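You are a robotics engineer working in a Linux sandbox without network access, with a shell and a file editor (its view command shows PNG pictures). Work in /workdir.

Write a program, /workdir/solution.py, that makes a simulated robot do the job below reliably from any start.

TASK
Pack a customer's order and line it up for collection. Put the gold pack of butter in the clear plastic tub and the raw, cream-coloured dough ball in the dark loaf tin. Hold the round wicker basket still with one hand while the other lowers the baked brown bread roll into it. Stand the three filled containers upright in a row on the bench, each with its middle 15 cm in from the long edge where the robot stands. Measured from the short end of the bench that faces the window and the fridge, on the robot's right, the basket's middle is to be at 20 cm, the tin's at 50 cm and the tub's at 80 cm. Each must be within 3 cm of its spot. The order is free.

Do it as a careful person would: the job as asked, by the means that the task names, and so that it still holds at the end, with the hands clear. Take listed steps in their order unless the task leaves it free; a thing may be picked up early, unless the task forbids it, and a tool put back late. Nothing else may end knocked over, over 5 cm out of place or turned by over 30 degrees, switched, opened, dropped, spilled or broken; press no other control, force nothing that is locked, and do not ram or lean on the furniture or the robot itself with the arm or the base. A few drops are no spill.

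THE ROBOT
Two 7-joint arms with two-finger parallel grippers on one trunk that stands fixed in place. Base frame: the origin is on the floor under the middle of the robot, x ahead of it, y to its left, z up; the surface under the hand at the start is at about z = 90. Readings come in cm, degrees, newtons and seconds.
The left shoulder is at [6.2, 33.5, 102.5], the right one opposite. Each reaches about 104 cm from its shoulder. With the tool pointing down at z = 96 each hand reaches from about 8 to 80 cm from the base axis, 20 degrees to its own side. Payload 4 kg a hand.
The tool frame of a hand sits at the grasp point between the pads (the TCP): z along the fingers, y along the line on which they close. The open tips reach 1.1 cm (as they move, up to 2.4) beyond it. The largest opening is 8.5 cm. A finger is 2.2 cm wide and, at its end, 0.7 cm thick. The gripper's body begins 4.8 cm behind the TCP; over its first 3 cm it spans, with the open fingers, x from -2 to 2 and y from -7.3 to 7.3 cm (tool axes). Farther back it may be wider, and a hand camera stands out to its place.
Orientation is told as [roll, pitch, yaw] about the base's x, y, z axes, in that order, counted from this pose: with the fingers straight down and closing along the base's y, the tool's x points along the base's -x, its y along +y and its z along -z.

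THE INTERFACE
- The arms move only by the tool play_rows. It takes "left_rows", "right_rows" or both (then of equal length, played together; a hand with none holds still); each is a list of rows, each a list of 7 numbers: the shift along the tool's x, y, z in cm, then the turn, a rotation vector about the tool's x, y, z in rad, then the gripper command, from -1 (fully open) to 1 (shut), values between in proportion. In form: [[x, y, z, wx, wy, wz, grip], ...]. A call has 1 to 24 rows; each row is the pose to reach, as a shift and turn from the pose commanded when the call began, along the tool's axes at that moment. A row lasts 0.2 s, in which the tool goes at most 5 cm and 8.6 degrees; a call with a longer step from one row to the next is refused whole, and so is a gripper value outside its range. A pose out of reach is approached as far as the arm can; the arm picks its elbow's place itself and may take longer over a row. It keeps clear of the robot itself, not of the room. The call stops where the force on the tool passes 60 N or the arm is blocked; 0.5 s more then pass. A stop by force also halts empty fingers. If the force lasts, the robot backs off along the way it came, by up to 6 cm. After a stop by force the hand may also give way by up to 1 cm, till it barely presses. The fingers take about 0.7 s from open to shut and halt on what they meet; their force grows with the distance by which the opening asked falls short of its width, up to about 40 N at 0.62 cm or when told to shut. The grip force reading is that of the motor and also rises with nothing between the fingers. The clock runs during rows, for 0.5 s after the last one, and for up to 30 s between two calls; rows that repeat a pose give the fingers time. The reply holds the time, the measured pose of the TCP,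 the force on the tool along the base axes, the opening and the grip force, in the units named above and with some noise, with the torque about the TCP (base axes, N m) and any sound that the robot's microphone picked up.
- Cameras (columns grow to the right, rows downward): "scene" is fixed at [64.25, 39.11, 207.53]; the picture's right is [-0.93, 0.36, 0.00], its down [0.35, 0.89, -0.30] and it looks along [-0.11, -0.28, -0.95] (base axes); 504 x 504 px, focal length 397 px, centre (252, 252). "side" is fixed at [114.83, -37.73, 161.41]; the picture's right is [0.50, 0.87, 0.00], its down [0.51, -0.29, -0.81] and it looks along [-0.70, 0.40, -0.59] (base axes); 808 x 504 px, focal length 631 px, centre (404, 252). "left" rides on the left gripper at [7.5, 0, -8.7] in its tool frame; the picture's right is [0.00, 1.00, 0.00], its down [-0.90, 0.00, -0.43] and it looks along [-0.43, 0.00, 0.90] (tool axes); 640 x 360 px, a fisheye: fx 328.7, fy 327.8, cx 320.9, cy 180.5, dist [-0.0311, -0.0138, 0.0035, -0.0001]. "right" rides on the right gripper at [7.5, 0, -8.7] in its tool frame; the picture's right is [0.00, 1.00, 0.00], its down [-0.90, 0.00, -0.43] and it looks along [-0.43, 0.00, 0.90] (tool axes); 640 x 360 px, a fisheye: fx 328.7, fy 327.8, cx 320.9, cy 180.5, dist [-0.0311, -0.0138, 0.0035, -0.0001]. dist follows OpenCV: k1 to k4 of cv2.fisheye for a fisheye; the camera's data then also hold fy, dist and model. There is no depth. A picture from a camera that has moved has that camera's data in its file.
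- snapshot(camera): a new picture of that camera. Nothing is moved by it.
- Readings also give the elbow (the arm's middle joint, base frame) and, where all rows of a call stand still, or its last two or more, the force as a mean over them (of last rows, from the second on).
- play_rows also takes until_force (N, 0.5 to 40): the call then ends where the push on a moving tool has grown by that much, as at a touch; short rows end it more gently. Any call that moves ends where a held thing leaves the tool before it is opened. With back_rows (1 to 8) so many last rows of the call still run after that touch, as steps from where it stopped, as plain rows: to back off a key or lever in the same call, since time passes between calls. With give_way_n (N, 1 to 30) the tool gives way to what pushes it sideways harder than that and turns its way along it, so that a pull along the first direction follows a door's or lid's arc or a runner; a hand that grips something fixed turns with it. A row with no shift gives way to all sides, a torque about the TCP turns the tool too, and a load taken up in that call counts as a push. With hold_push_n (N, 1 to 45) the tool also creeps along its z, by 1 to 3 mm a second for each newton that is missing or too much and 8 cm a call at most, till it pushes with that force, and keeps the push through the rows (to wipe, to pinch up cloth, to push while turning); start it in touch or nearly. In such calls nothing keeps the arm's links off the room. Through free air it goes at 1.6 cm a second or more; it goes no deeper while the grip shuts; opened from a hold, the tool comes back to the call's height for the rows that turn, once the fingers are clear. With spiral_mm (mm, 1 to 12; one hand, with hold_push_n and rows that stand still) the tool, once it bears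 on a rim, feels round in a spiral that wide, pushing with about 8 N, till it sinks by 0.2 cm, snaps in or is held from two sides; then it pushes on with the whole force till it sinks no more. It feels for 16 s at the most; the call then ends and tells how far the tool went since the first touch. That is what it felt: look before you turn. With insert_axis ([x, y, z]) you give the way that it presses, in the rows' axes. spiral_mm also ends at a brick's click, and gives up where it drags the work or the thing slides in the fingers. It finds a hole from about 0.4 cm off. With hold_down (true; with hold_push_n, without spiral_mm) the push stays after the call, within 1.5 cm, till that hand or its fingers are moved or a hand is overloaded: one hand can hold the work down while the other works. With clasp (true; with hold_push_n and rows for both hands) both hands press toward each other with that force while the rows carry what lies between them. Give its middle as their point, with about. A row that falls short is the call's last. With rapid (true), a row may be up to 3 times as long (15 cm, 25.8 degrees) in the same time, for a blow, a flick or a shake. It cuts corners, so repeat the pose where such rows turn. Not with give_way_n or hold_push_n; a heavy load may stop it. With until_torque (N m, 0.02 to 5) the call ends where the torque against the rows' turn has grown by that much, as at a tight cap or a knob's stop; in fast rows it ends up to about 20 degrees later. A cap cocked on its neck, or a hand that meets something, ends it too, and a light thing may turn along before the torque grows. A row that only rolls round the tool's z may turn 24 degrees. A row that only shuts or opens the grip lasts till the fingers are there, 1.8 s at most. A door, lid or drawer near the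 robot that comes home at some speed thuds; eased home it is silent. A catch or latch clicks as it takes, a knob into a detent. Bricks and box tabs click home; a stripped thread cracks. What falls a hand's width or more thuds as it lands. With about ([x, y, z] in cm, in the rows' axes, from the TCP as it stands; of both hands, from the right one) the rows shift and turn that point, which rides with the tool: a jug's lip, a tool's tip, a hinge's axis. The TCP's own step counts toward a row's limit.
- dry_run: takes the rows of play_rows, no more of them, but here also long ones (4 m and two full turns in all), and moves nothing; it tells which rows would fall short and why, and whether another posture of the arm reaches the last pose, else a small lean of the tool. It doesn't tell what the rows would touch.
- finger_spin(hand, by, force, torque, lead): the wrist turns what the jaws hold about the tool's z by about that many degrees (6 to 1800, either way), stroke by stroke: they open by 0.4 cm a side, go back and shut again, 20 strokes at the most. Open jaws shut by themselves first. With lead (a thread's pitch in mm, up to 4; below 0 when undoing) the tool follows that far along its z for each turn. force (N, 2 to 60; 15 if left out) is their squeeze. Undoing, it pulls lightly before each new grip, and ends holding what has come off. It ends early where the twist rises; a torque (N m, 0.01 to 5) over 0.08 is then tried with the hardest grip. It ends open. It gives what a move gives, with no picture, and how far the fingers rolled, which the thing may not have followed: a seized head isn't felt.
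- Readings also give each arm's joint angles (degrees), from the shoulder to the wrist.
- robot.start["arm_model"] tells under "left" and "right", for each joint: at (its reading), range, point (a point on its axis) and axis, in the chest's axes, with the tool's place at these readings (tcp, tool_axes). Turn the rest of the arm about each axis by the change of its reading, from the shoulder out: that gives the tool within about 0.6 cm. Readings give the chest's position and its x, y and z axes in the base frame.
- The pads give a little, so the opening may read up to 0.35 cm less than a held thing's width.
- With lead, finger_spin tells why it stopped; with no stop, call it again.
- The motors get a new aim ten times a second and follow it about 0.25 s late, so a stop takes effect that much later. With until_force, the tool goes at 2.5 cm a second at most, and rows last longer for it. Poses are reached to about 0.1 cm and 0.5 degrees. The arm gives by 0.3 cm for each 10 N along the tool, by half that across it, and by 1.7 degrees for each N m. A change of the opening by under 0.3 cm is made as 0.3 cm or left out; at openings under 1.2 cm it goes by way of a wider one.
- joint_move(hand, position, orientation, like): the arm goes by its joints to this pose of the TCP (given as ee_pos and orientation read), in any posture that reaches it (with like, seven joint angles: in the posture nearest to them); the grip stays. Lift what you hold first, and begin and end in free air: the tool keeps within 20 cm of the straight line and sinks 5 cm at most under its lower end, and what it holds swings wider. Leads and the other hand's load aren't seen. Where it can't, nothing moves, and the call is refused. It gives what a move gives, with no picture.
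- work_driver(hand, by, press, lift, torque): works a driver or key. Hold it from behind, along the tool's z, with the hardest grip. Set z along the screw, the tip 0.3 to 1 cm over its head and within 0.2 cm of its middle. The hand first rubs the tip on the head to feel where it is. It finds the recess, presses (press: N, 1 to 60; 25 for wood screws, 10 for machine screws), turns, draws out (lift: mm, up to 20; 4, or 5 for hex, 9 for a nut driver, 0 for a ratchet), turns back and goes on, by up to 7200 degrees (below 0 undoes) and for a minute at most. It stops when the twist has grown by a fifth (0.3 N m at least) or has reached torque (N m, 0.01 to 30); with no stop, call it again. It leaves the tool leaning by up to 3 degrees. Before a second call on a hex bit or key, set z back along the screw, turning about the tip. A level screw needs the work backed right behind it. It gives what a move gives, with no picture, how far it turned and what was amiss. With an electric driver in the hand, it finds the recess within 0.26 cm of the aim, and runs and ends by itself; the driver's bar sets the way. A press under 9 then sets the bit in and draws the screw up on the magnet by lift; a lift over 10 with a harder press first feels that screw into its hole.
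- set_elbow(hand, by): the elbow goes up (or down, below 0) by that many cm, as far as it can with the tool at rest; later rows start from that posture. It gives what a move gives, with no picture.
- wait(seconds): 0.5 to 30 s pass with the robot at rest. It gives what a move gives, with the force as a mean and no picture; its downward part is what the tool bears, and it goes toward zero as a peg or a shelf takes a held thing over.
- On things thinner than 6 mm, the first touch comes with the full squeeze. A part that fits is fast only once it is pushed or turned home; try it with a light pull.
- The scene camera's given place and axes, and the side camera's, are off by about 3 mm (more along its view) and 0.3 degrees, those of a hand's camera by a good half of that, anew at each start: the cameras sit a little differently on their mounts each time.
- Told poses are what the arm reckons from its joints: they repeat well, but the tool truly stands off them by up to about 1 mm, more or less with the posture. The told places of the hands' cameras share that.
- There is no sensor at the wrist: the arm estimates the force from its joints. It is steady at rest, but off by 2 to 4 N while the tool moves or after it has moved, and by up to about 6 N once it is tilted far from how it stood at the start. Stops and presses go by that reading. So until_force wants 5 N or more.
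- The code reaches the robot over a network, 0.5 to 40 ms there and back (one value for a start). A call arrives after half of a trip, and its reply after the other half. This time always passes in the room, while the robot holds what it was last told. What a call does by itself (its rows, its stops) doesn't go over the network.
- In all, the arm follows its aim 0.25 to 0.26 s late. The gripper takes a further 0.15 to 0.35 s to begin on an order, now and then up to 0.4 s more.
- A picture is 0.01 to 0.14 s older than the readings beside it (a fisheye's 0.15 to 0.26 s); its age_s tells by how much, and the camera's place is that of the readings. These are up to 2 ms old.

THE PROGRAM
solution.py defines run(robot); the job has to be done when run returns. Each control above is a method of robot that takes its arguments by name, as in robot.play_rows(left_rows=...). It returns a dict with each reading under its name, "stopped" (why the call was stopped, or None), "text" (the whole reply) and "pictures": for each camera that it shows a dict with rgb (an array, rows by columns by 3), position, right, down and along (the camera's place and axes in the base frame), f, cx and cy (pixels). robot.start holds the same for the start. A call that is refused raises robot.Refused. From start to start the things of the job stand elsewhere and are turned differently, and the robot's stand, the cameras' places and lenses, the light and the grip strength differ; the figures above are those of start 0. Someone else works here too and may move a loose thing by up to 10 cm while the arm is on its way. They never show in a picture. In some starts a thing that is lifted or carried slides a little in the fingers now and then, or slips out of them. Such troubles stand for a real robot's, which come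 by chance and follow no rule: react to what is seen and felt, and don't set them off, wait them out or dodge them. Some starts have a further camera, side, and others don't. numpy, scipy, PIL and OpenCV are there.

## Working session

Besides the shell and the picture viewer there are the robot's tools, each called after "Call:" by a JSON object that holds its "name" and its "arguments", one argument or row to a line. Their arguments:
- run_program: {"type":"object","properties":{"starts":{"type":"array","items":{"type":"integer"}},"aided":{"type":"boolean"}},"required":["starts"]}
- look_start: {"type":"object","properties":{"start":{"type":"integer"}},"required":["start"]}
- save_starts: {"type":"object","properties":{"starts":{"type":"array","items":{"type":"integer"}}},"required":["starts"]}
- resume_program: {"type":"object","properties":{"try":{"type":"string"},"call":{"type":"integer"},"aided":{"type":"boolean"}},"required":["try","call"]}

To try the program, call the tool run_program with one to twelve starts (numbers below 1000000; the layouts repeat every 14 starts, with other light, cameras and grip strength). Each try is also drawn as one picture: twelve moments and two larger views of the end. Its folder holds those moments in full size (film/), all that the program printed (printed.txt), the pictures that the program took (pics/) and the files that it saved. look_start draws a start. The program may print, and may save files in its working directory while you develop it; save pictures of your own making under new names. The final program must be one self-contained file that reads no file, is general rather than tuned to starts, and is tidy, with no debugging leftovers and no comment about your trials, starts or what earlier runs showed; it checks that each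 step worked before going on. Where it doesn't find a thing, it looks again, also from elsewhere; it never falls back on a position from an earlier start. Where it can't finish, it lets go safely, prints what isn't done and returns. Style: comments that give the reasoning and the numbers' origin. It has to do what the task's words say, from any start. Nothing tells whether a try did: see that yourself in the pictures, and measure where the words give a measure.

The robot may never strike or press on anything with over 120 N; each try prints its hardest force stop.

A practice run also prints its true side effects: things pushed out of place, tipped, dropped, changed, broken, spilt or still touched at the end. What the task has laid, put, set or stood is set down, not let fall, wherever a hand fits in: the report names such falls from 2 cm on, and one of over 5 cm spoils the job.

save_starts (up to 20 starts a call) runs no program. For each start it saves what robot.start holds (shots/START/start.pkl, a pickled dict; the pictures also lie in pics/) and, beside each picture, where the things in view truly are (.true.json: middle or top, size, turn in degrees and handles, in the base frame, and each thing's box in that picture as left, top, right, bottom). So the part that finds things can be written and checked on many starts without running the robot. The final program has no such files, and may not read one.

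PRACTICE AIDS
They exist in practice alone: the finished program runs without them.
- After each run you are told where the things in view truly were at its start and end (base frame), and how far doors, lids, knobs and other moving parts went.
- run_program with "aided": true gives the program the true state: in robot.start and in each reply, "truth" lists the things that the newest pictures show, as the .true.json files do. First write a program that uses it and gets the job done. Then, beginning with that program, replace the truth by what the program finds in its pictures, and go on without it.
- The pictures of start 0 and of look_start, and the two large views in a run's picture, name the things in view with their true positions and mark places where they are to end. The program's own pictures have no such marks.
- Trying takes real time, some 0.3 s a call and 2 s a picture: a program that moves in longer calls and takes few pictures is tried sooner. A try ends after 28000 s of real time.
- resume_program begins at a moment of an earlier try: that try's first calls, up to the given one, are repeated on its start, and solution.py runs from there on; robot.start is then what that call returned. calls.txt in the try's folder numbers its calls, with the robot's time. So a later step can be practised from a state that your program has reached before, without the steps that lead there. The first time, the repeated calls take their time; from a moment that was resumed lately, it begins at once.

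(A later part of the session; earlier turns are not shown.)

View /tmp/m_a.png

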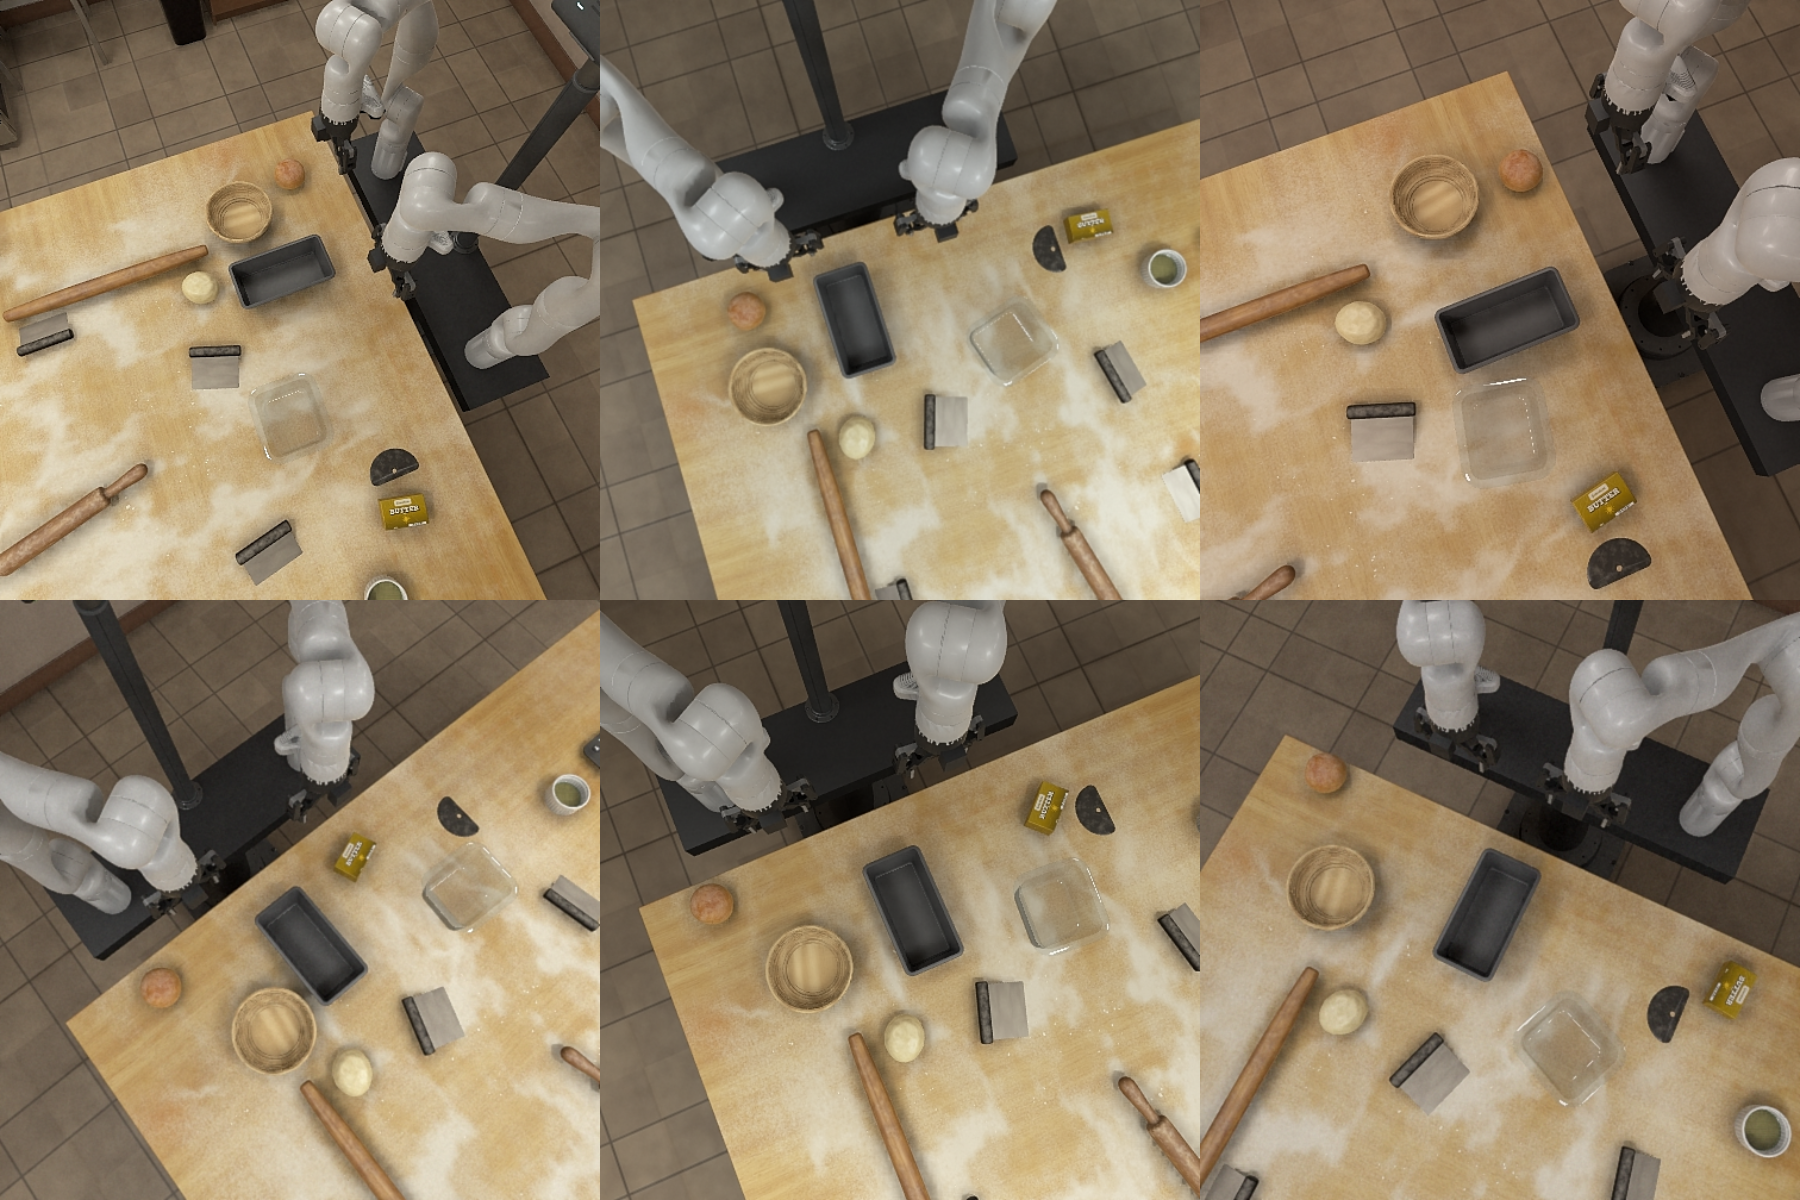

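View /tmp/m_b.png

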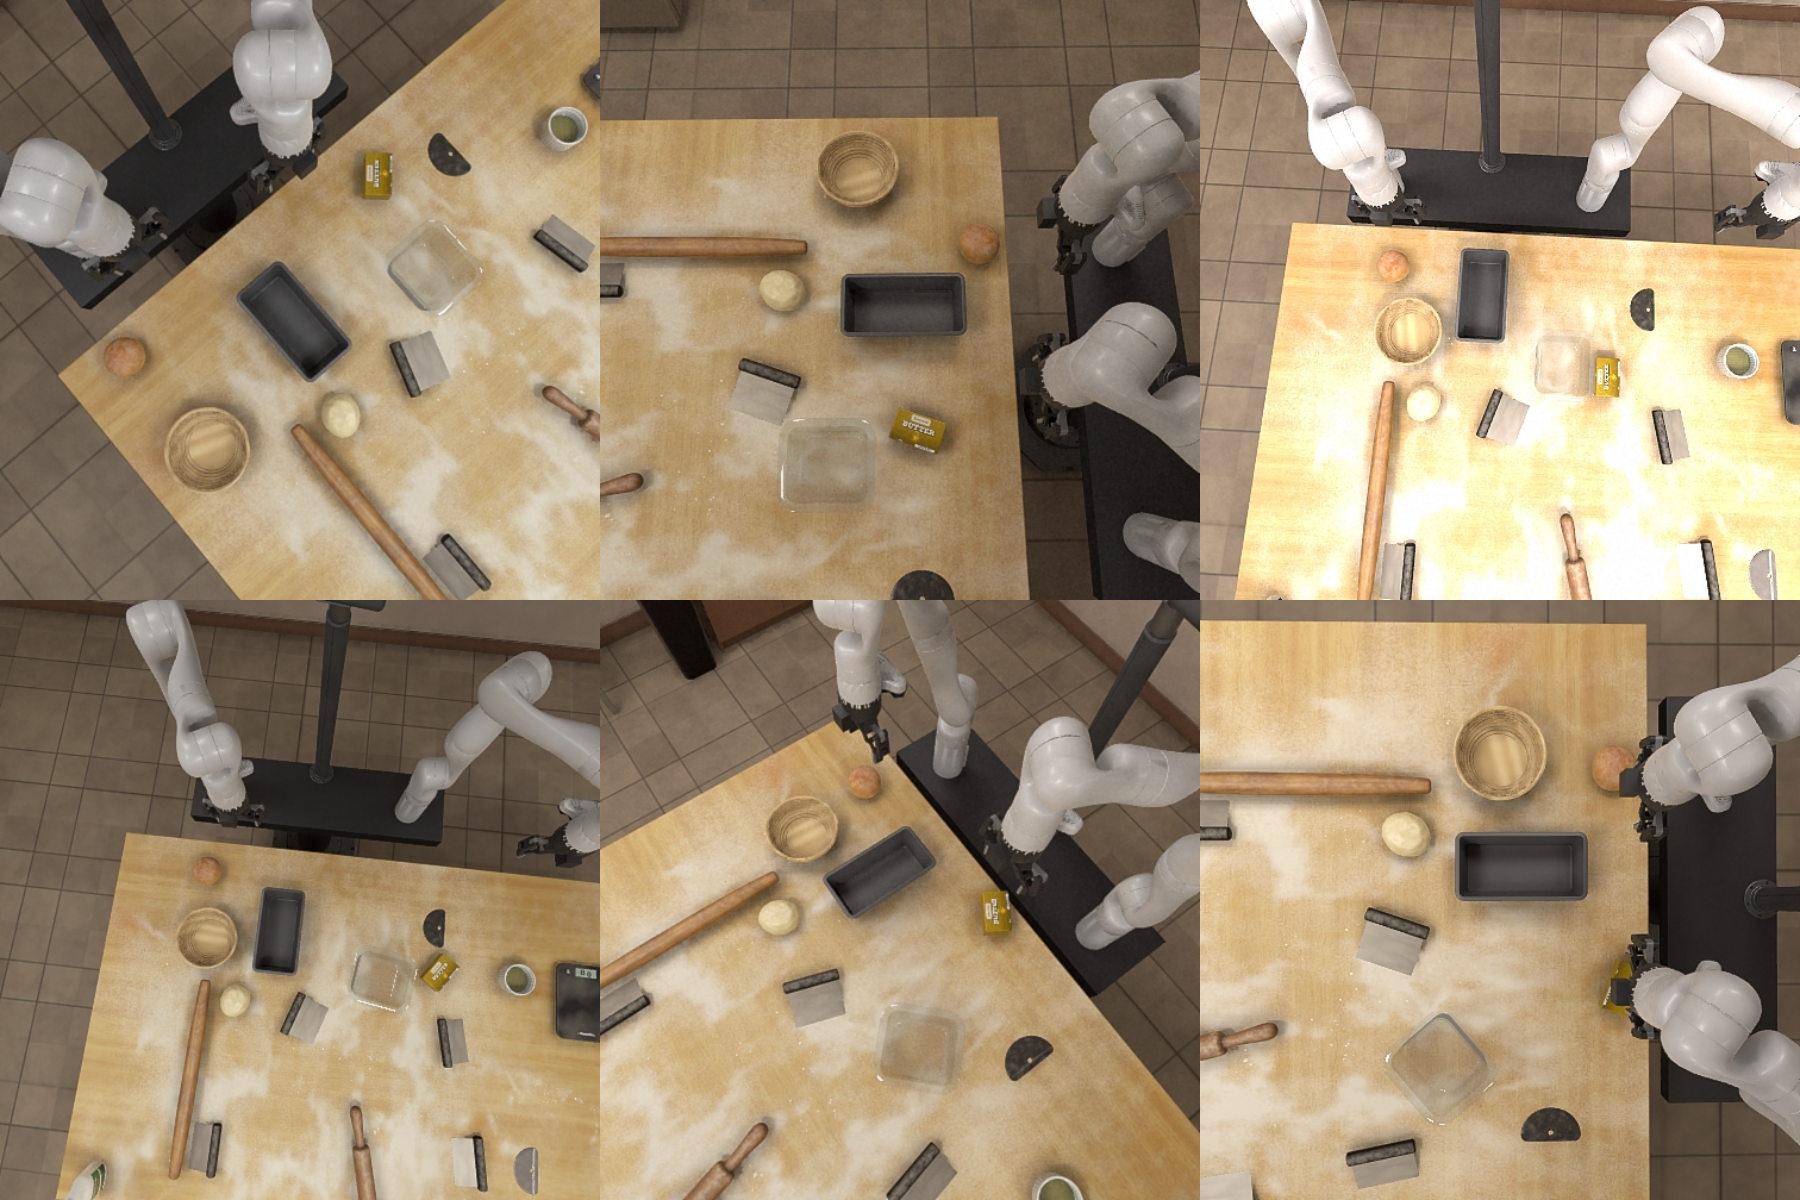

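View /tmp/m_c.png

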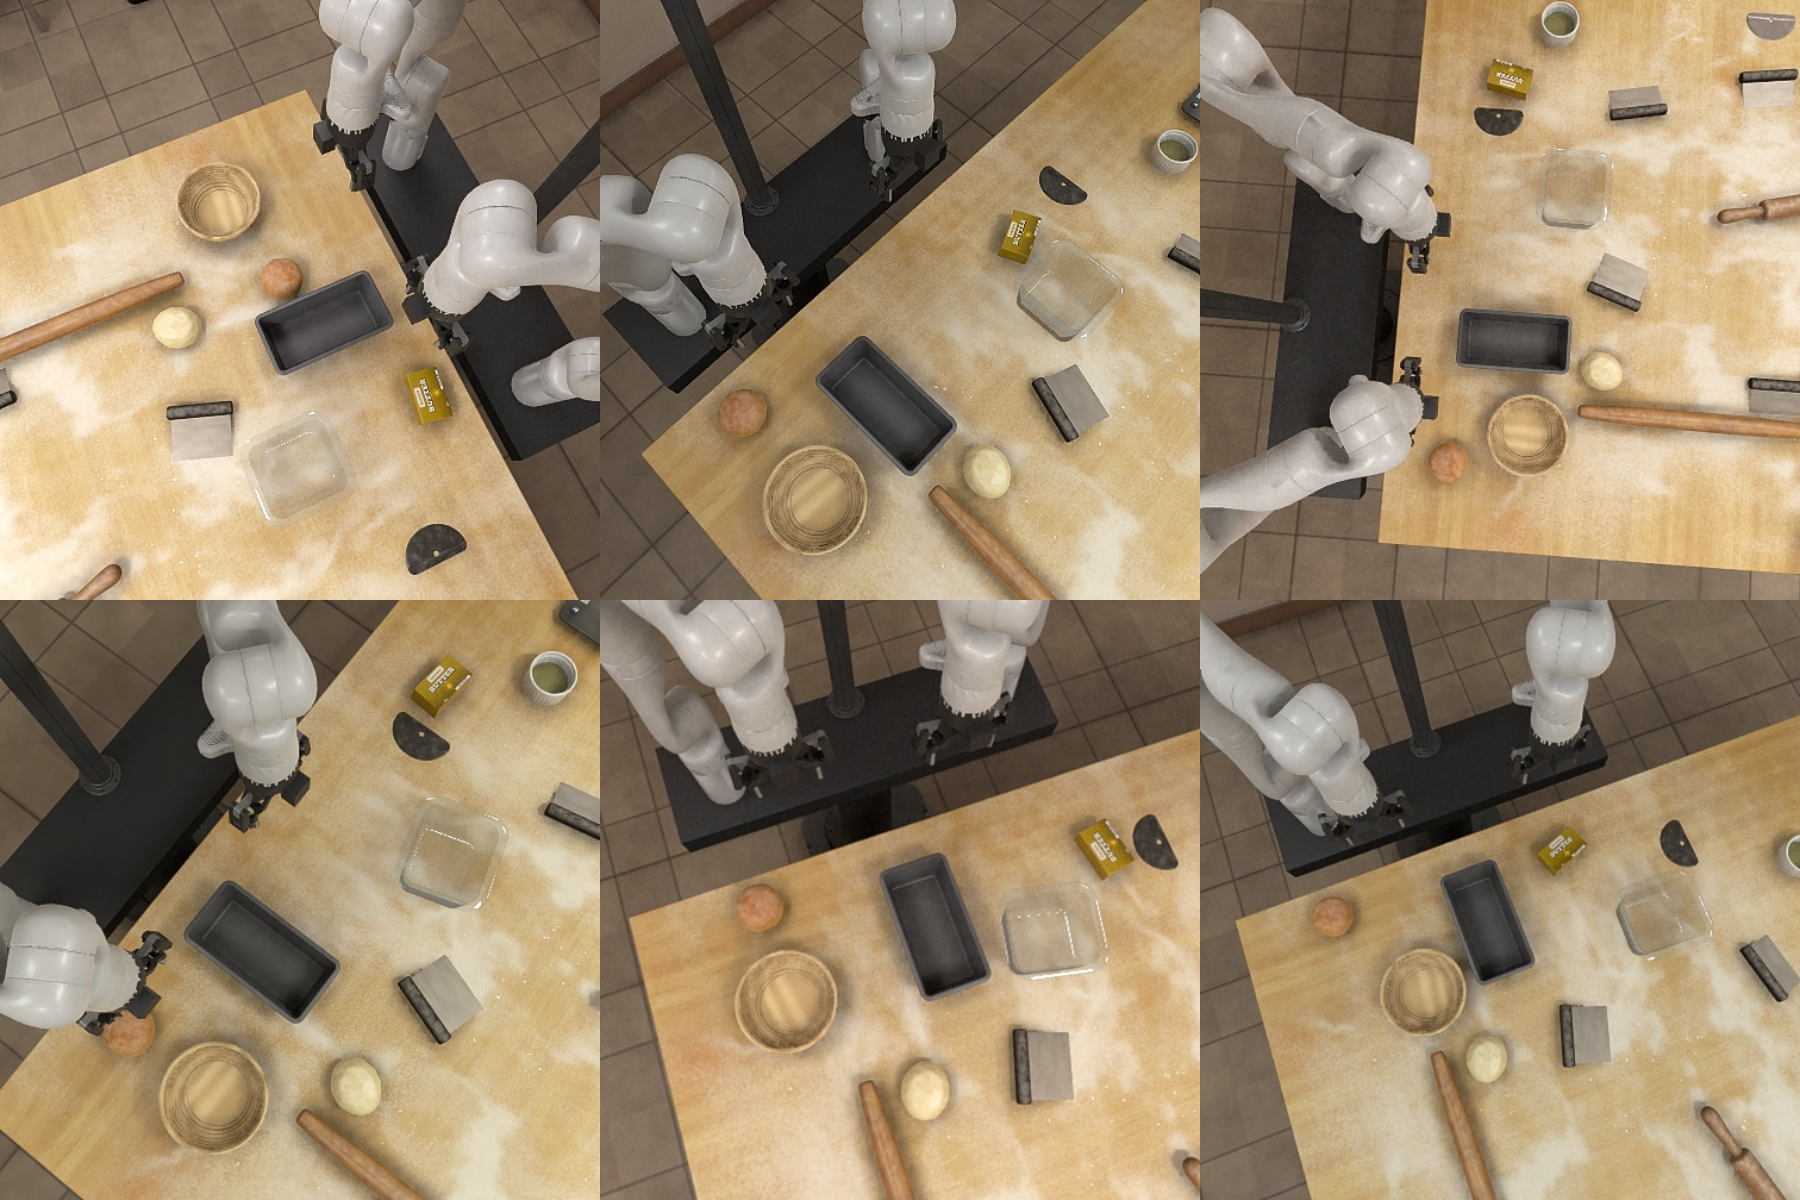

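```bash
mkdir -p /workdir/dev && cd /workdir && cat > dev/base.py <<'EOF'
import numpy as np, cv2, pickle
from scipy.spatial.transform import Rotation as Rot
R0 = np.diag([-1.,1,-1])
def rot_of(rpy): return Rot.from_euler('xyz', rpy, degrees=True).as_matrix() @ R0
def tool_rot(yaw, lean=(0,0)):
    # lean: horizontal vector, degrees; direction in which the fingers point away from straight down
    lx,ly=np.radians(lean)
    return Rot.from_rotvec([ly,-lx,0]).as_matrix() @ Rot.from_euler('z',yaw,degrees=True).as_matrix() @ R0
class Dev:
    def __init__(s, robot):
        s.r=robot; s.last=robot.start; s.grip={'left':-1,'right':-1}
        s.yaw={h:s.last[h+'_orientation'][2] for h in ('left','right')}
        s.lean={h:np.zeros(2) for h in ('left','right')}
    def pose(s,h): return np.array(s.last[h+'_ee_pos'],float), rot_of(s.last[h+'_orientation'])
    def go(s,h,p=None,yaw=None,lean=None,grip=None,step=4.0,hold=0,**kw):
        p0,Ra=s.pose(h)
        p=p0 if p is None else np.array(p,float)
        yaw=s.yaw[h] if yaw is None else yaw
        lean=s.lean[h] if lean is None else np.array(lean,float)
        if grip is not None: s.grip[h]=grip
        n=int(max(1,np.ceil(np.linalg.norm(p-p0)/step),np.ceil((abs(yaw-s.yaw[h])+np.linalg.norm(lean-s.lean[h]))/7.5)))
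        way=[(p0+(p-p0)*t, tool_rot(s.yaw[h]+(yaw-s.yaw[h])*t, s.lean[h]+(lean-s.lean[h])*t)) for t in np.arange(1,n+1)/n]
        way+= [way[-1]]*hold
        s.yaw[h]=yaw; s.lean[h]=lean
        for i in range(0,len(way),24):
            pa,Ra=s.pose(h)
            rows=[list(Ra.T@(q-pa))+list(Rot.from_matrix(Ra.T@R).as_rotvec())+[s.grip[h]] for q,R in way[i:i+24]]
            rows=[[float(v) for v in r] for r in rows]
            s.last=s.r.play_rows(**{h+'_rows':rows},**kw)
            if s.last['stopped']: break
        L=s.last
        print(h,'go',np.round(p,1),yaw,lean,'->',L[h+'_ee_pos'],L[h+'_orientation'],'F',L[h+'_wrist_force'],'T',L[h+'_wrist_torque'],'open',L[h+'_opening'],'ff',L[h+'_finger_force'],'J',L[h+'_joint angles'],'stop',L['stopped'],'t',L['time'],list(L.get('pictures',{})))
        return L
    def snap(s,cam,name=None):
        r=s.r.snapshot(camera=cam)
        if name: pickle.dump(r,open(name+'.pkl','wb'))
        return r
def truth(rep):
    t=rep['truth']
    if isinstance(t,dict): t=t['things']
    return {x['name']:x for x in t}
EOF
cat > dev/e1.py <<'EOF'
def run(robot):
    d=Dev(robot)
    print(robot.start['truth'])
    T=truth(robot.start)
    c=lambda n: np.array(T[n]['centre'])
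    L=d.go('right',c('bread roll')+[0,0,14],yaw=-20)
    print(L['text']); print(L.keys())
    r=d.snap('right','roll'); print(r['text']); print(r.keys())
    d.go('right',c('proving basket')+[0,0,18],yaw=-20); d.snap('right','basket')
    d.go('right',c('dough ball')+[-5,0,14],yaw=0,lean=(20,5)); d.snap('right','dough')
    d.go('right',c('loaf tin')+[0,0,20],yaw=0,lean=(0,0)); d.snap('right','tin')
    d.go('right',[35,-30,120],yaw=-20)
    d.go('left',c('dough tub')+[0,0,20],yaw=20); d.snap('left','tub')
    d.go('left',c('butter pack')+[0,0,14],yaw=60); d.snap('left','butter')
    d.snap('scene'); d.snap('side')
    r=robot.dry_run(left_rows=[[-60,0,0,0,0,0,-1]]); print(r)
    r=robot.dry_run(left_rows=[[0,0,0,0,0,1.5,-1]]); print(r['text'])
EOF
cat dev/base.py dev/e1.py > solution.py
```

```text
(no output)
```

Call:
{"name": "run_program", "arguments": {
  "starts": [0],
  "aided": true
}}

```text
start 0: the program ran to its end; ended at 17 s after 17 calls; force stops 0; side effects: none; picture: runs/002_start0/film.png
truly, at the start (base frame, cm): butter pack middle [47.1, 59.6, 92.0], turned 167.0 degrees; dough tub middle [63.3, 31.8, 95.0], turned -91.0 degrees; bench top top [91.0, 53.0, 90.0], turned 180.0 degrees; dough ball middle [73.2, -7.9, 92.1]; loaf tin middle [52.5, -2.7, 93.5], turned 180.0 degrees; proving basket middle [57.0, -23.0, 93.2], turned 180.0 degrees; bread roll middle [39.7, -31.1, 92.3]
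truly, at the end (base frame, cm): butter pack middle [47.1, 59.6, 92.0], turned 167.0 degrees; dough tub middle [63.3, 31.8, 95.0], turned -91.0 degrees; bench top top [91.0, 53.0, 90.0], turned 180.0 degrees; dough ball middle [73.2, -7.9, 92.1]; loaf tin middle [52.5, -2.7, 93.5], turned 180.0 degrees; proving basket middle [57.0, -23.0, 93.2], turned 180.0 degrees; bread roll middle [39.7, -31.1, 92.3]; bowl scraper middle [45.0, 49.7, 90.2], turned 180.0 degrees; ramekin middle [58.0, 74.0, 92.3], turned 180.0 degrees; kitchen scale tare button middle [53.9, 89.5, 91.9], slid to -0.0 (shut 0.0, open 0.2); dough scraper middle [78.0, 56.8, 90.8], turned -169.0 degrees; kitchen scale middle [62.5, 95.0, 90.9], turned -90.0 degrees
truly, parts that move: kitchen scale tare button slides from 0 (shut) to 2 (open) mm: -0 at the start, -0 to -0 on the way, -0 at the end
13.6, 159.4] stop None t 13.8 []
left go [ 47.1  59.6 106. ] 60 [0. 0.] -> [47.28, 59.61, 105.87] [0.1, 0.1, 59.6] F [-0.5, 1.5, -0.2] T [-0.29, -0.07, 0.0] open 8.52 ff 0.0 J [-22.9, 25.4, 16.6, 71.9, -7.1, 83.7, 159.1] stop None t 16.9 []
{'stopped': None, 'text': 'left hand would fall short: row 1 (row 1: joint 4, 6 at its end (1 is at the shoulder); short by 42.8 cm and 0.0 degrees; no clear posture reaches the last pose from here)', 'left hand would fall short': 'row 1 (row 1: joint 4, 6 at its end (1 is at the shoulder); short by 42.8 cm and 0.0 degrees; no clear posture reaches the last pose from here)', 'truth': [{'name': 'butter pack', 'centre': [47.1, 59.6, 92.0], 'size': [10.0, 6.2, 4.0], 'yaw': 167.0, 'tilt': 0, 'foot_top_z': [90.0, 94.0]}, {'name': 'dough tub', 'centre': [63.3, 31.8, 95.0], 'size': [17.6, 16.2, 10.0], 'yaw': -91.0, 'tilt': 0, 'foot_top_z': [90.0, 100.0]}, {'name': 'bench top',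 'top': [91.0, 53.0, 90.0], 'size': [124.0, 196.0], 'yaw': 180.0}, {'name': 'dough ball', 'centre': [73.2, -7.9, 92.1], 'corners': [[73.2, -12.3, 91.6], [77.9, -8.8, 91.6], [73.8, -3.9, 90.9], [68.6, -7.3, 91.5]], 'top_z': 94.8}, {'name': 'loaf tin', 'centre': [52.5, -2.7, 93.5], 'size': [25.0, 13.0, 7.0], 'yaw': 180.0, 'tilt': 0, 'foot_top_z': [90.0, 97.0]}, {'name': 'proving basket', 'centre': [57.0, -23.0, 93.2], 'size': [17.6, 17.2, 6.3], 'yaw': 180.0, 'tilt': 0, 'foot_top_z': [90.0, 96.3]}, {'name': 'bread roll', 'centre': [39.7, -31.1, 92.3], 'corners': [[41.4, -35.3, 91.8], [43.9, -29.4, 91.7], [38.0, -27.1, 91.2], [35.5, -33.0, 91.6]], 'top_z': 95.4}, {'name': 'bowl scraper', 'centre': [45.0, 49.7, 90.2], 'size': [12.0, 6.6, 0.5], 'yaw': 180.0, 'tilt': 0, 'foot_top_z': [90.0, 90.5]}, {'name': 'ramekin', 'centre': [58.0, 74.0, 92.3], 'size': [9.0, 8.8, 4.6], 'yaw': 180.0, 'tilt': 0, 'foot_top_z': [90.0, 94.6]}, {'name': 'kitchen scale tare button', 'centre': [53.9, 89.5, 91.9], 'handles': [[53.9, 89.5, 92.1]], 'moves': 'slides', 'axis': [0.0, 0.0, -1.0], 'now': -0.0, 'shut_open': [0.0, 0.2]}, {'name': 'dough scraper', 'centre': [78.0, 56.8, 90.8], 'size': [13.5, 8.2, 2.7], 'yaw': -169.0, 'tilt': 11, 'foot_top_z': [88.8, 92.9]}, {'name': 'kitchen scale', 'centre': [62.5, 95.0, 90.9], 'size': [17.0, 22.0, 1.8], 'yaw': -90.0, 'tilt': 0, 'foot_top_z': [90.0, 91.8]}], 'pictures': {}}
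left hand would fall short: row 1 (row 1: joint 6, 7 at its end (1 is at the shoulder); short by 0.2 cm and 15.0 degrees; another posture of the arm reaches the last pose)
```

```bash
cd /workdir; ls runs/002_start0 runs/002_start0/*/ | head -70; cat runs/002_start0/calls.txt | cut -c1-150; cut -c1-260 runs/002_start0/printed.txt | head -40
python3 -c "
import cv2,glob,numpy as np
fs=[f for f in sorted(glob.glob('runs/002_start0/pics/*.png')) if ('left' in f or 'right' in f) and '000' not in f]
print(fs)
ims=[cv2.imread(f) for f in fs]
cv2.imwrite('/tmp/a.png',np.vstack([np.hstack(ims[0:2]),np.hstack(ims[2:4]),np.hstack(ims[4:6])]))
"
```

```text
runs/002_start0:
basket.pkl
butter.pkl
calls.txt
dough.pkl
film
film.png
pics
printed.txt
roll.pkl
solution.py
tin.pkl
tub.pkl

runs/002_start0/film/:
00_0s.png
01_0s.png
02_7s.png
03_7s.png
04_7s.png
05_14s.png
06_14s.png
07_17s.png
08_17s.png
09_17s.png
10_17s.png
11_17s.png

runs/002_start0/pics/:
000_left.json
000_left.png
000_right.json
000_right.png
000_scene.json
000_scene.png
000_side.json
000_side.png
002_right.json
002_right.png
004_right.json
004_right.png
007_right.json
007_right.png
009_right.json
009_right.png
013_left.json
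013_left.png
015_left.json
015_left.png
016_scene.json
016_scene.png
017_side.json
017_side.png
1 2.5 s play_rows
2 2.5 s snapshot
3 4.8 s play_rows
4 4.8 s snapshot
5 6.7 s play_rows
6 6.7 s snapshot
7 8.2 s play_rows
8 8.2 s snapshot
9 10.7 s play_rows
10 13.8 s play_rows
11 13.8 s snapshot
12 16.9 s play_rows
13 16.9 s snapshot
14 17.0 s snapshot
15 17.0 s snapshot
16 17.0 s dry_run
17 17.0 s dry_run
[{'name': 'butter pack', 'centre': [47.1, 59.6, 92.0], 'size': [10.0, 6.2, 4.0], 'yaw': 167.0, 'tilt': 0, 'foot_top_z': [90.0, 94.0]}, {'name': 'dough tub', 'centre': [63.3, 31.8, 95.0], 'size': [17.6, 16.2, 10.0], 'yaw': -91.0, 'tilt': 0, 'foot_top_z': [90.0,
right go [ 39.7 -31.1 106.3] -20 [0. 0.] -> [39.72, -31.0, 106.25] [-0.1, 0.0, -19.8] F [0.1, 1.2, -0.3] T [-0.02, 0.06, 0.0] open 8.52 ff 0.0 J [14.7, 4.1, 12.5, 99.3, -0.8, 76.7, 158.2] stop None t 2.5 []
time: 2.5
left_ee_pos: [34.95, 13.92, 119.12]
left_orientation: [-0.1, 0.0, -0.1]
left_wrist_force: [0.2, 0.5, -0.4]
left_wrist_torque: [-0.11, 0.06, 0.01]
left_opening: 8.52
left_finger_force: 0.1
left_joint angles: [26.9, 5.3, -7.0, 74.3, 0.6, 100.4, 146.2]
left_elbow: [9.7, 31.81, 144.39]
right_ee_pos: [39.72, -31.0, 106.25]
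right_orientation: [-0.1, 0.0, -19.8]
right_wrist_force: [0.1, 1.2, -0.3]
right_wrist_torque: [-0.02, 0.06, 0.0]
right_opening: 8.52
right_finger_force: 0.0
right_joint angles: [14.7, 4.1, 12.5, 99.3, -0.8, 76.7, 158.2]
right_elbow: [9.19, -32.7, 144.38]
right joints allow a turn about the tool's z of: [330.0, -10.0]
chest position: [0.01, -0.0, 102.48]
chest axes: [[1.0, 0.0, 0.0], [0.0, 1.0, 0.0], [0.0, 0.0, 1.0]]
dict_keys(['stopped', 'text', 'time', 'left_ee_pos', 'left_orientation', 'left_wrist_force', 'left_wrist_torque', 'left_opening', 'left_finger_force', 'left_joint angles', 'left_elbow', 'right_ee_pos', 'right_orientation', 'right_wrist_force', 'right_wrist_tor
taken
dict_keys(['stopped', 'text', 'taken', 'truth', 'pictures'])
right go [ 57.  -23.  111.2] -20 [0. 0.] -> [57.08, -23.17, 111.32] [0.0, 0.0, -20.3] F [-0.3, -1.0, -0.7] T [0.23, 0.21, 0.09] open 8.52 ff 0.1 J [16.7, 29.5, 11.9, 55.1, -5.8, 95.9, 152.9] stop None t 4.8 []
right go [ 68.2  -7.9 106.1] 0 [20.  5.] -> [68.12, -7.77, 106.04] [5.4, -19.6, -0.8] F [1.0, -0.8, -1.7] T [0.2, 0.19, 0.17] open 8.52 ff 0.0 J [27.3, 36.4, 8.5, 56.1, -3.0, 67.6, 159.4] stop None t 6.7 []
right go [ 52.5  -2.7 113.5] 0 [0. 0.] -> [52.5, -2.73, 113.46] [0.1, -0.6, 0.0] F [0.5, -2.5, -0.1] T [0.41, 0.21, 0.11] open 8.52 ff 0.1 J [35.0, 36.0, 5.4, 39.5, -3.0, 104.1, 148.6] stop None t 8.2 []
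right go [ 35. -30. 120.] -20 [0. 0.] -> [34.99, -29.97, 120.08] [-0.2, 0.3, -19.9] F [-0.6, -0.2, -0.8] T [0.18, 0.0, 0.17] open 8.52 ff 0.0 J [20.6, -2.4, 14.0, 80.4, 0.6, 102.2, 153.6] stop None t 10.7 []
left go [ 63.3  31.8 115. ] 20 [0. 0.] -> [63.25, 31.77, 115.08] [0.0, 0.0, 20.2] F [-0.3, 2.0, -1.0] T [-0.34, 0.08, 0.21] open 8.52 ff 0.0 J [1.9, 42.5, 3.4, 23.9, -2.5, 113.6, 159.4] stop None t 13.8 []
left go [ 47.1  59.6 106. ] 60 [0. 0.] -> [47.28, 59.61, 105.87] [0.1, 0.1, 59.6] F [-0.5, 1.5, -0.2] T [-0.29, -0.07, 0.0] open 8.52 ff 0.0 J [-22.9, 25.4, 16.6, 71.9, -7.1, 83.7, 159.1] stop None t 16.9 []
{'stopped': None, 'text': 'left hand would fall short: row 1 (row 1: joint 4, 6 at its end (1 is at the shoulder); short by 42.8 cm and 0.0 degrees; no clear posture reaches the last pose from here)', 'left hand would fall short': 'row 1 (row 1: joint 4, 6 at 
left hand would fall short: row 1 (row 1: joint 6, 7 at its end (1 is at the shoulder); short by 0.2 cm and 15.0 degrees; another posture of the arm reaches the last pose)
['runs/002_start0/pics/002_right.png', 'runs/002_start0/pics/004_right.png', 'runs/002_start0/pics/007_right.png', 'runs/002_start0/pics/009_right.png', 'runs/002_start0/pics/013_left.png', 'runs/002_start0/pics/015_left.png']
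```

View /tmp/a.png

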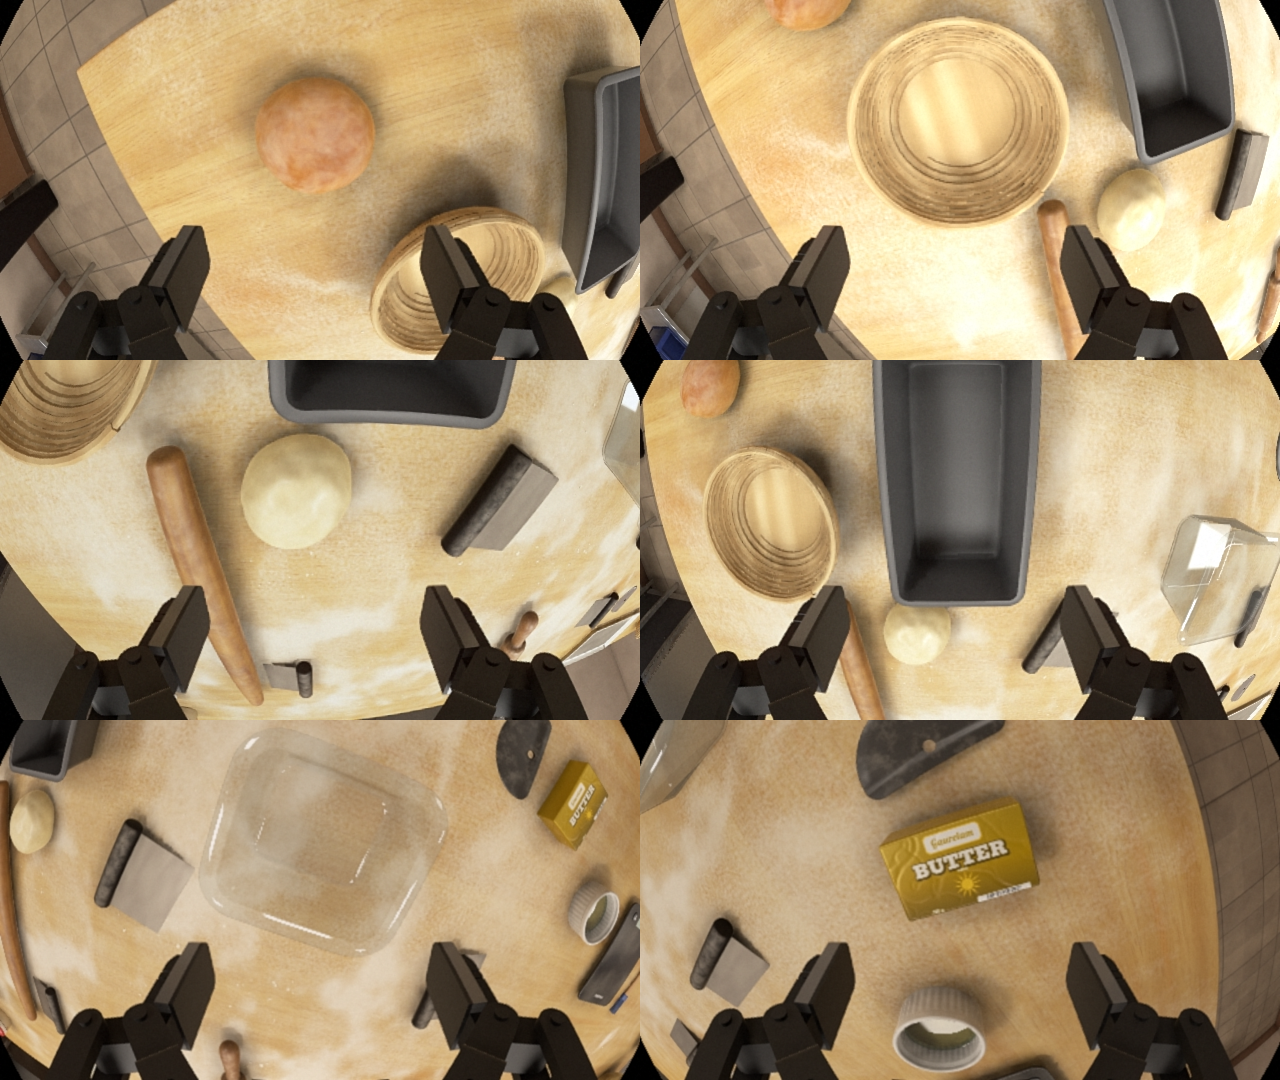

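```bash
cd /workdir && cat > dev/e2.py <<'EOF'
def g(w): return 1-2*w/8.5
def tr(d,n):
    t=truth(d.snap('right')).get(n); print('   ',t)
def run(robot):
    d=Dev(robot)
    T=truth(robot.start)
    c=lambda n: np.array(T[n]['centre'])
    p=c('bread roll')
    d.go('right',[p[0],p[1],102],yaw=-20)
    for z in (96,94,93,92.5,92,91.6):
        d.go('right',[p[0],p[1],z],step=1,hold=2)
    tr(d,'bread roll')
    for w in (8.2,7.9,7.6,7.3):
        d.go('right',grip=g(w),hold=4); 
    tr(d,'bread roll')
    d.go('right',[p[0],p[1],93.6],step=1,hold=2); tr(d,'bread roll')
    d.go('right',[p[0],p[1],100],step=2,hold=2); tr(d,'bread roll'); d.snap('side')
    robot.wait(seconds=10); tr(d,'bread roll')
    d.go('right',[p[0],p[1],91.8],step=1,hold=2); 
    d.go('right',grip=-1,hold=4); tr(d,'bread roll')
    d.go('right',[p[0],p[1],108],step=2,hold=2); tr(d,'bread roll')
    p=c('dough ball')
    d.go('right',[p[0],p[1],108],yaw=-5,lean=(12,3))
    for z in (96,94,93,92.5,92,91.7):
        d.go('right',[p[0],p[1],z],step=1 if z<96 else 3,hold=2)
    tr(d,'dough ball')
    for w in (8.2,7.9,7.6,7.3):
        d.go('right',grip=g(w),hold=4); 
    tr(d,'dough ball')
    d.go('right',[p[0],p[1],93.6],step=1,hold=2); tr(d,'dough ball')
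    d.go('right',[p[0],p[1],100],step=2,hold=2); tr(d,'dough ball'); d.snap('side')
    robot.wait(seconds=10); tr(d,'dough ball')
    d.go('right',[p[0],p[1],91.8],step=1,hold=2); 
    d.go('right',grip=-1,hold=4); tr(d,'dough ball')
    d.go('right',[p[0],p[1],108],step=2,hold=2); tr(d,'dough ball')
EOF
cat dev/base.py dev/e2.py > solution.py
```

```text
(no output)
```

Call:
{"name": "run_program", "arguments": {
  "starts": [0],
  "aided": true
}}

```text
start 0: the program ran to its end; ended at 72 s after 50 calls; force stops 0; side effects: none; picture: runs/003_start0/film.png
truly, at the start (base frame, cm): butter pack middle [47.1, 59.6, 92.0], turned 167.0 degrees; dough tub middle [63.3, 31.8, 95.0], turned -91.0 degrees; bench top top [91.0, 53.0, 90.0], turned 180.0 degrees; dough ball middle [73.2, -7.9, 92.1]; loaf tin middle [52.5, -2.7, 93.5], turned 180.0 degrees; proving basket middle [57.0, -23.0, 93.2], turned 180.0 degrees; bread roll middle [39.7, -31.1, 92.3]
truly, at the end (base frame, cm): butter pack middle [47.1, 59.6, 92.0], turned 167.0 degrees; dough tub middle [63.3, 31.8, 95.0], turned -91.0 degrees; bench top top [91.0, 53.0, 90.0], turned 180.0 degrees; dough ball middle [76.1, -6.8, 92.4]; loaf tin middle [52.5, -2.7, 93.5], turned 180.0 degrees; proving basket middle [57.0, -23.0, 93.2], turned 180.0 degrees; bread roll middle [39.7, -31.0, 92.3]; dough scraper middle [76.4, 13.1, 90.8], turned 161.0 degrees; tapered rolling pin middle [95.2, -17.8, 92.2], turned 179.0 degrees; dough scraper middle [114.2, -11.0, 90.8], turned 0.0 degrees
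 -7.93, 91.88] [4.1, -11.6, -5.7] F [-0.1, -2.1, 2.1] T [-0.01, 0.08, 0.08] open 7.6 ff 3.0 J [23.2, 54.3, 6.5, 44.6, -4.3, 69.0, 155.8] stop None t 52.8 []
right go [73.3 -7.9 91.9] -5 [12.  3.] -> [73.25, -7.89, 91.96] [4.0, -11.7, -5.2] F [0.8, -2.4, 2.4] T [0.17, 0.09, 0.03] open 7.33 ff 3.9 J [23.3, 54.2, 6.5, 44.7, -4.1, 69.0, 156.2] stop None t 54.3 []
    {'name': 'dough ball', 'centre': [73.3, -7.8, 92.1], 'corners': [[77.0, -11.0, 91.1], [76.5, -5.3, 91.6], [69.5, -5.0, 91.1], [70.0, -10.7, 91.6]], 'top_z': 94.9}
right go [73.2 -7.9 93.6] -5 [12.  3.] -> [73.2, -7.84, 93.33] [4.1, -11.6, -5.2] F [-0.1, 0.3, -3.0] T [-0.07, 0.1, -0.03] open 7.24 ff 1.2 J [23.1, 53.8, 6.2, 43.0, -4.0, 71.1, 156.1] stop None t 55.8 []
    {'name': 'dough ball', 'centre': [73.2, -7.7, 93.1], 'corners': [[77.0, -10.8, 93.1], [76.5, -5.2, 92.6], [69.5, -4.9, 92.1], [69.9, -10.5, 92.6]], 'top_z': 95.9}
right go [ 73.2  -7.9 100. ] -5 [12.  3.] -> [73.2, -7.95, 100.03] [4.2, -11.7, -5.7] F [1.8, -1.1, -3.1] T [0.25, 0.24, -0.09] open 7.24 ff 0.4 J [22.5, 53.4, 5.9, 31.7, -3.6, 82.7, 155.3] stop None t 57.5 []
    {'name': 'dough ball', 'centre': [73.3, -7.8, 99.6], 'corners': [[77.0, -10.9, 99.4], [76.5, -5.3, 98.9], [69.5, -4.9, 98.6], [69.9, -10.5, 99.2]], 'top_z': 102.3}
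    {'name': 'dough ball', 'centre': [76.1, -6.8, 92.4], 'corners': [[73.0, -10.6, 92.4], [79.9, -8.9, 92.9], [79.2, -3.3, 93.4], [72.4, -4.9, 92.8]], 'top_z': 94.5}
right go [73.2 -7.9 91.8] -5 [12.  3.] -> [73.25, -7.94, 99.23] [4.1, -11.7, -5.7] F [0.6, -1.2, -0.7] T [0.24, 0.06, 0.16] open 7.21 ff 0.0 J [22.5, 53.4, 5.8, 33.2, -3.5, 81.3, 155.3] stop stopped in row 1 (right hand): the held thing left the tool; the commanded pose is now the measured one t 68.7 []
right go [73.2 -7.9 99.2] -5 [12.  3.] -> [73.25, -7.93, 99.25] [4.1, -11.7, -5.7] F [0.5, -1.2, -0.8] T [0.22, -0.04, 0.14] open 8.52 ff 0.0 J [22.5, 53.3, 5.8, 33.2, -3.5, 81.3, 155.3] stop None t 70.2 []
    {'name': 'dough ball', 'centre': [76.1, -6.8, 92.4], 'corners': [[73.0, -10.6, 92.4], [79.9, -8.9, 92.9], [79.2, -3.3, 93.4], [72.4, -4.9, 92.8]], 'top_z': 94.5}
right go [ 73.2  -7.9 108. ] -5 [12.  3.] -> [73.04, -7.97, 106.99] [4.3, -11.9, -5.3] F [1.2, -0.3, -1.6] T [0.04, 0.27, 0.04] open 8.52 ff 0.1 J [21.1, 60.9, 5.4, 1.9, -3.9, 104.6, 154.8] stop None t 72.2 []
    {'name': 'dough ball', 'centre': [76.1, -6.8, 92.4], 'corners': [[73.0, -10.6, 92.4], [79.9, -8.9, 92.9], [79.2, -3.3, 93.4], [72.4, -4.9, 92.8]], 'top_z': 94.5}
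```

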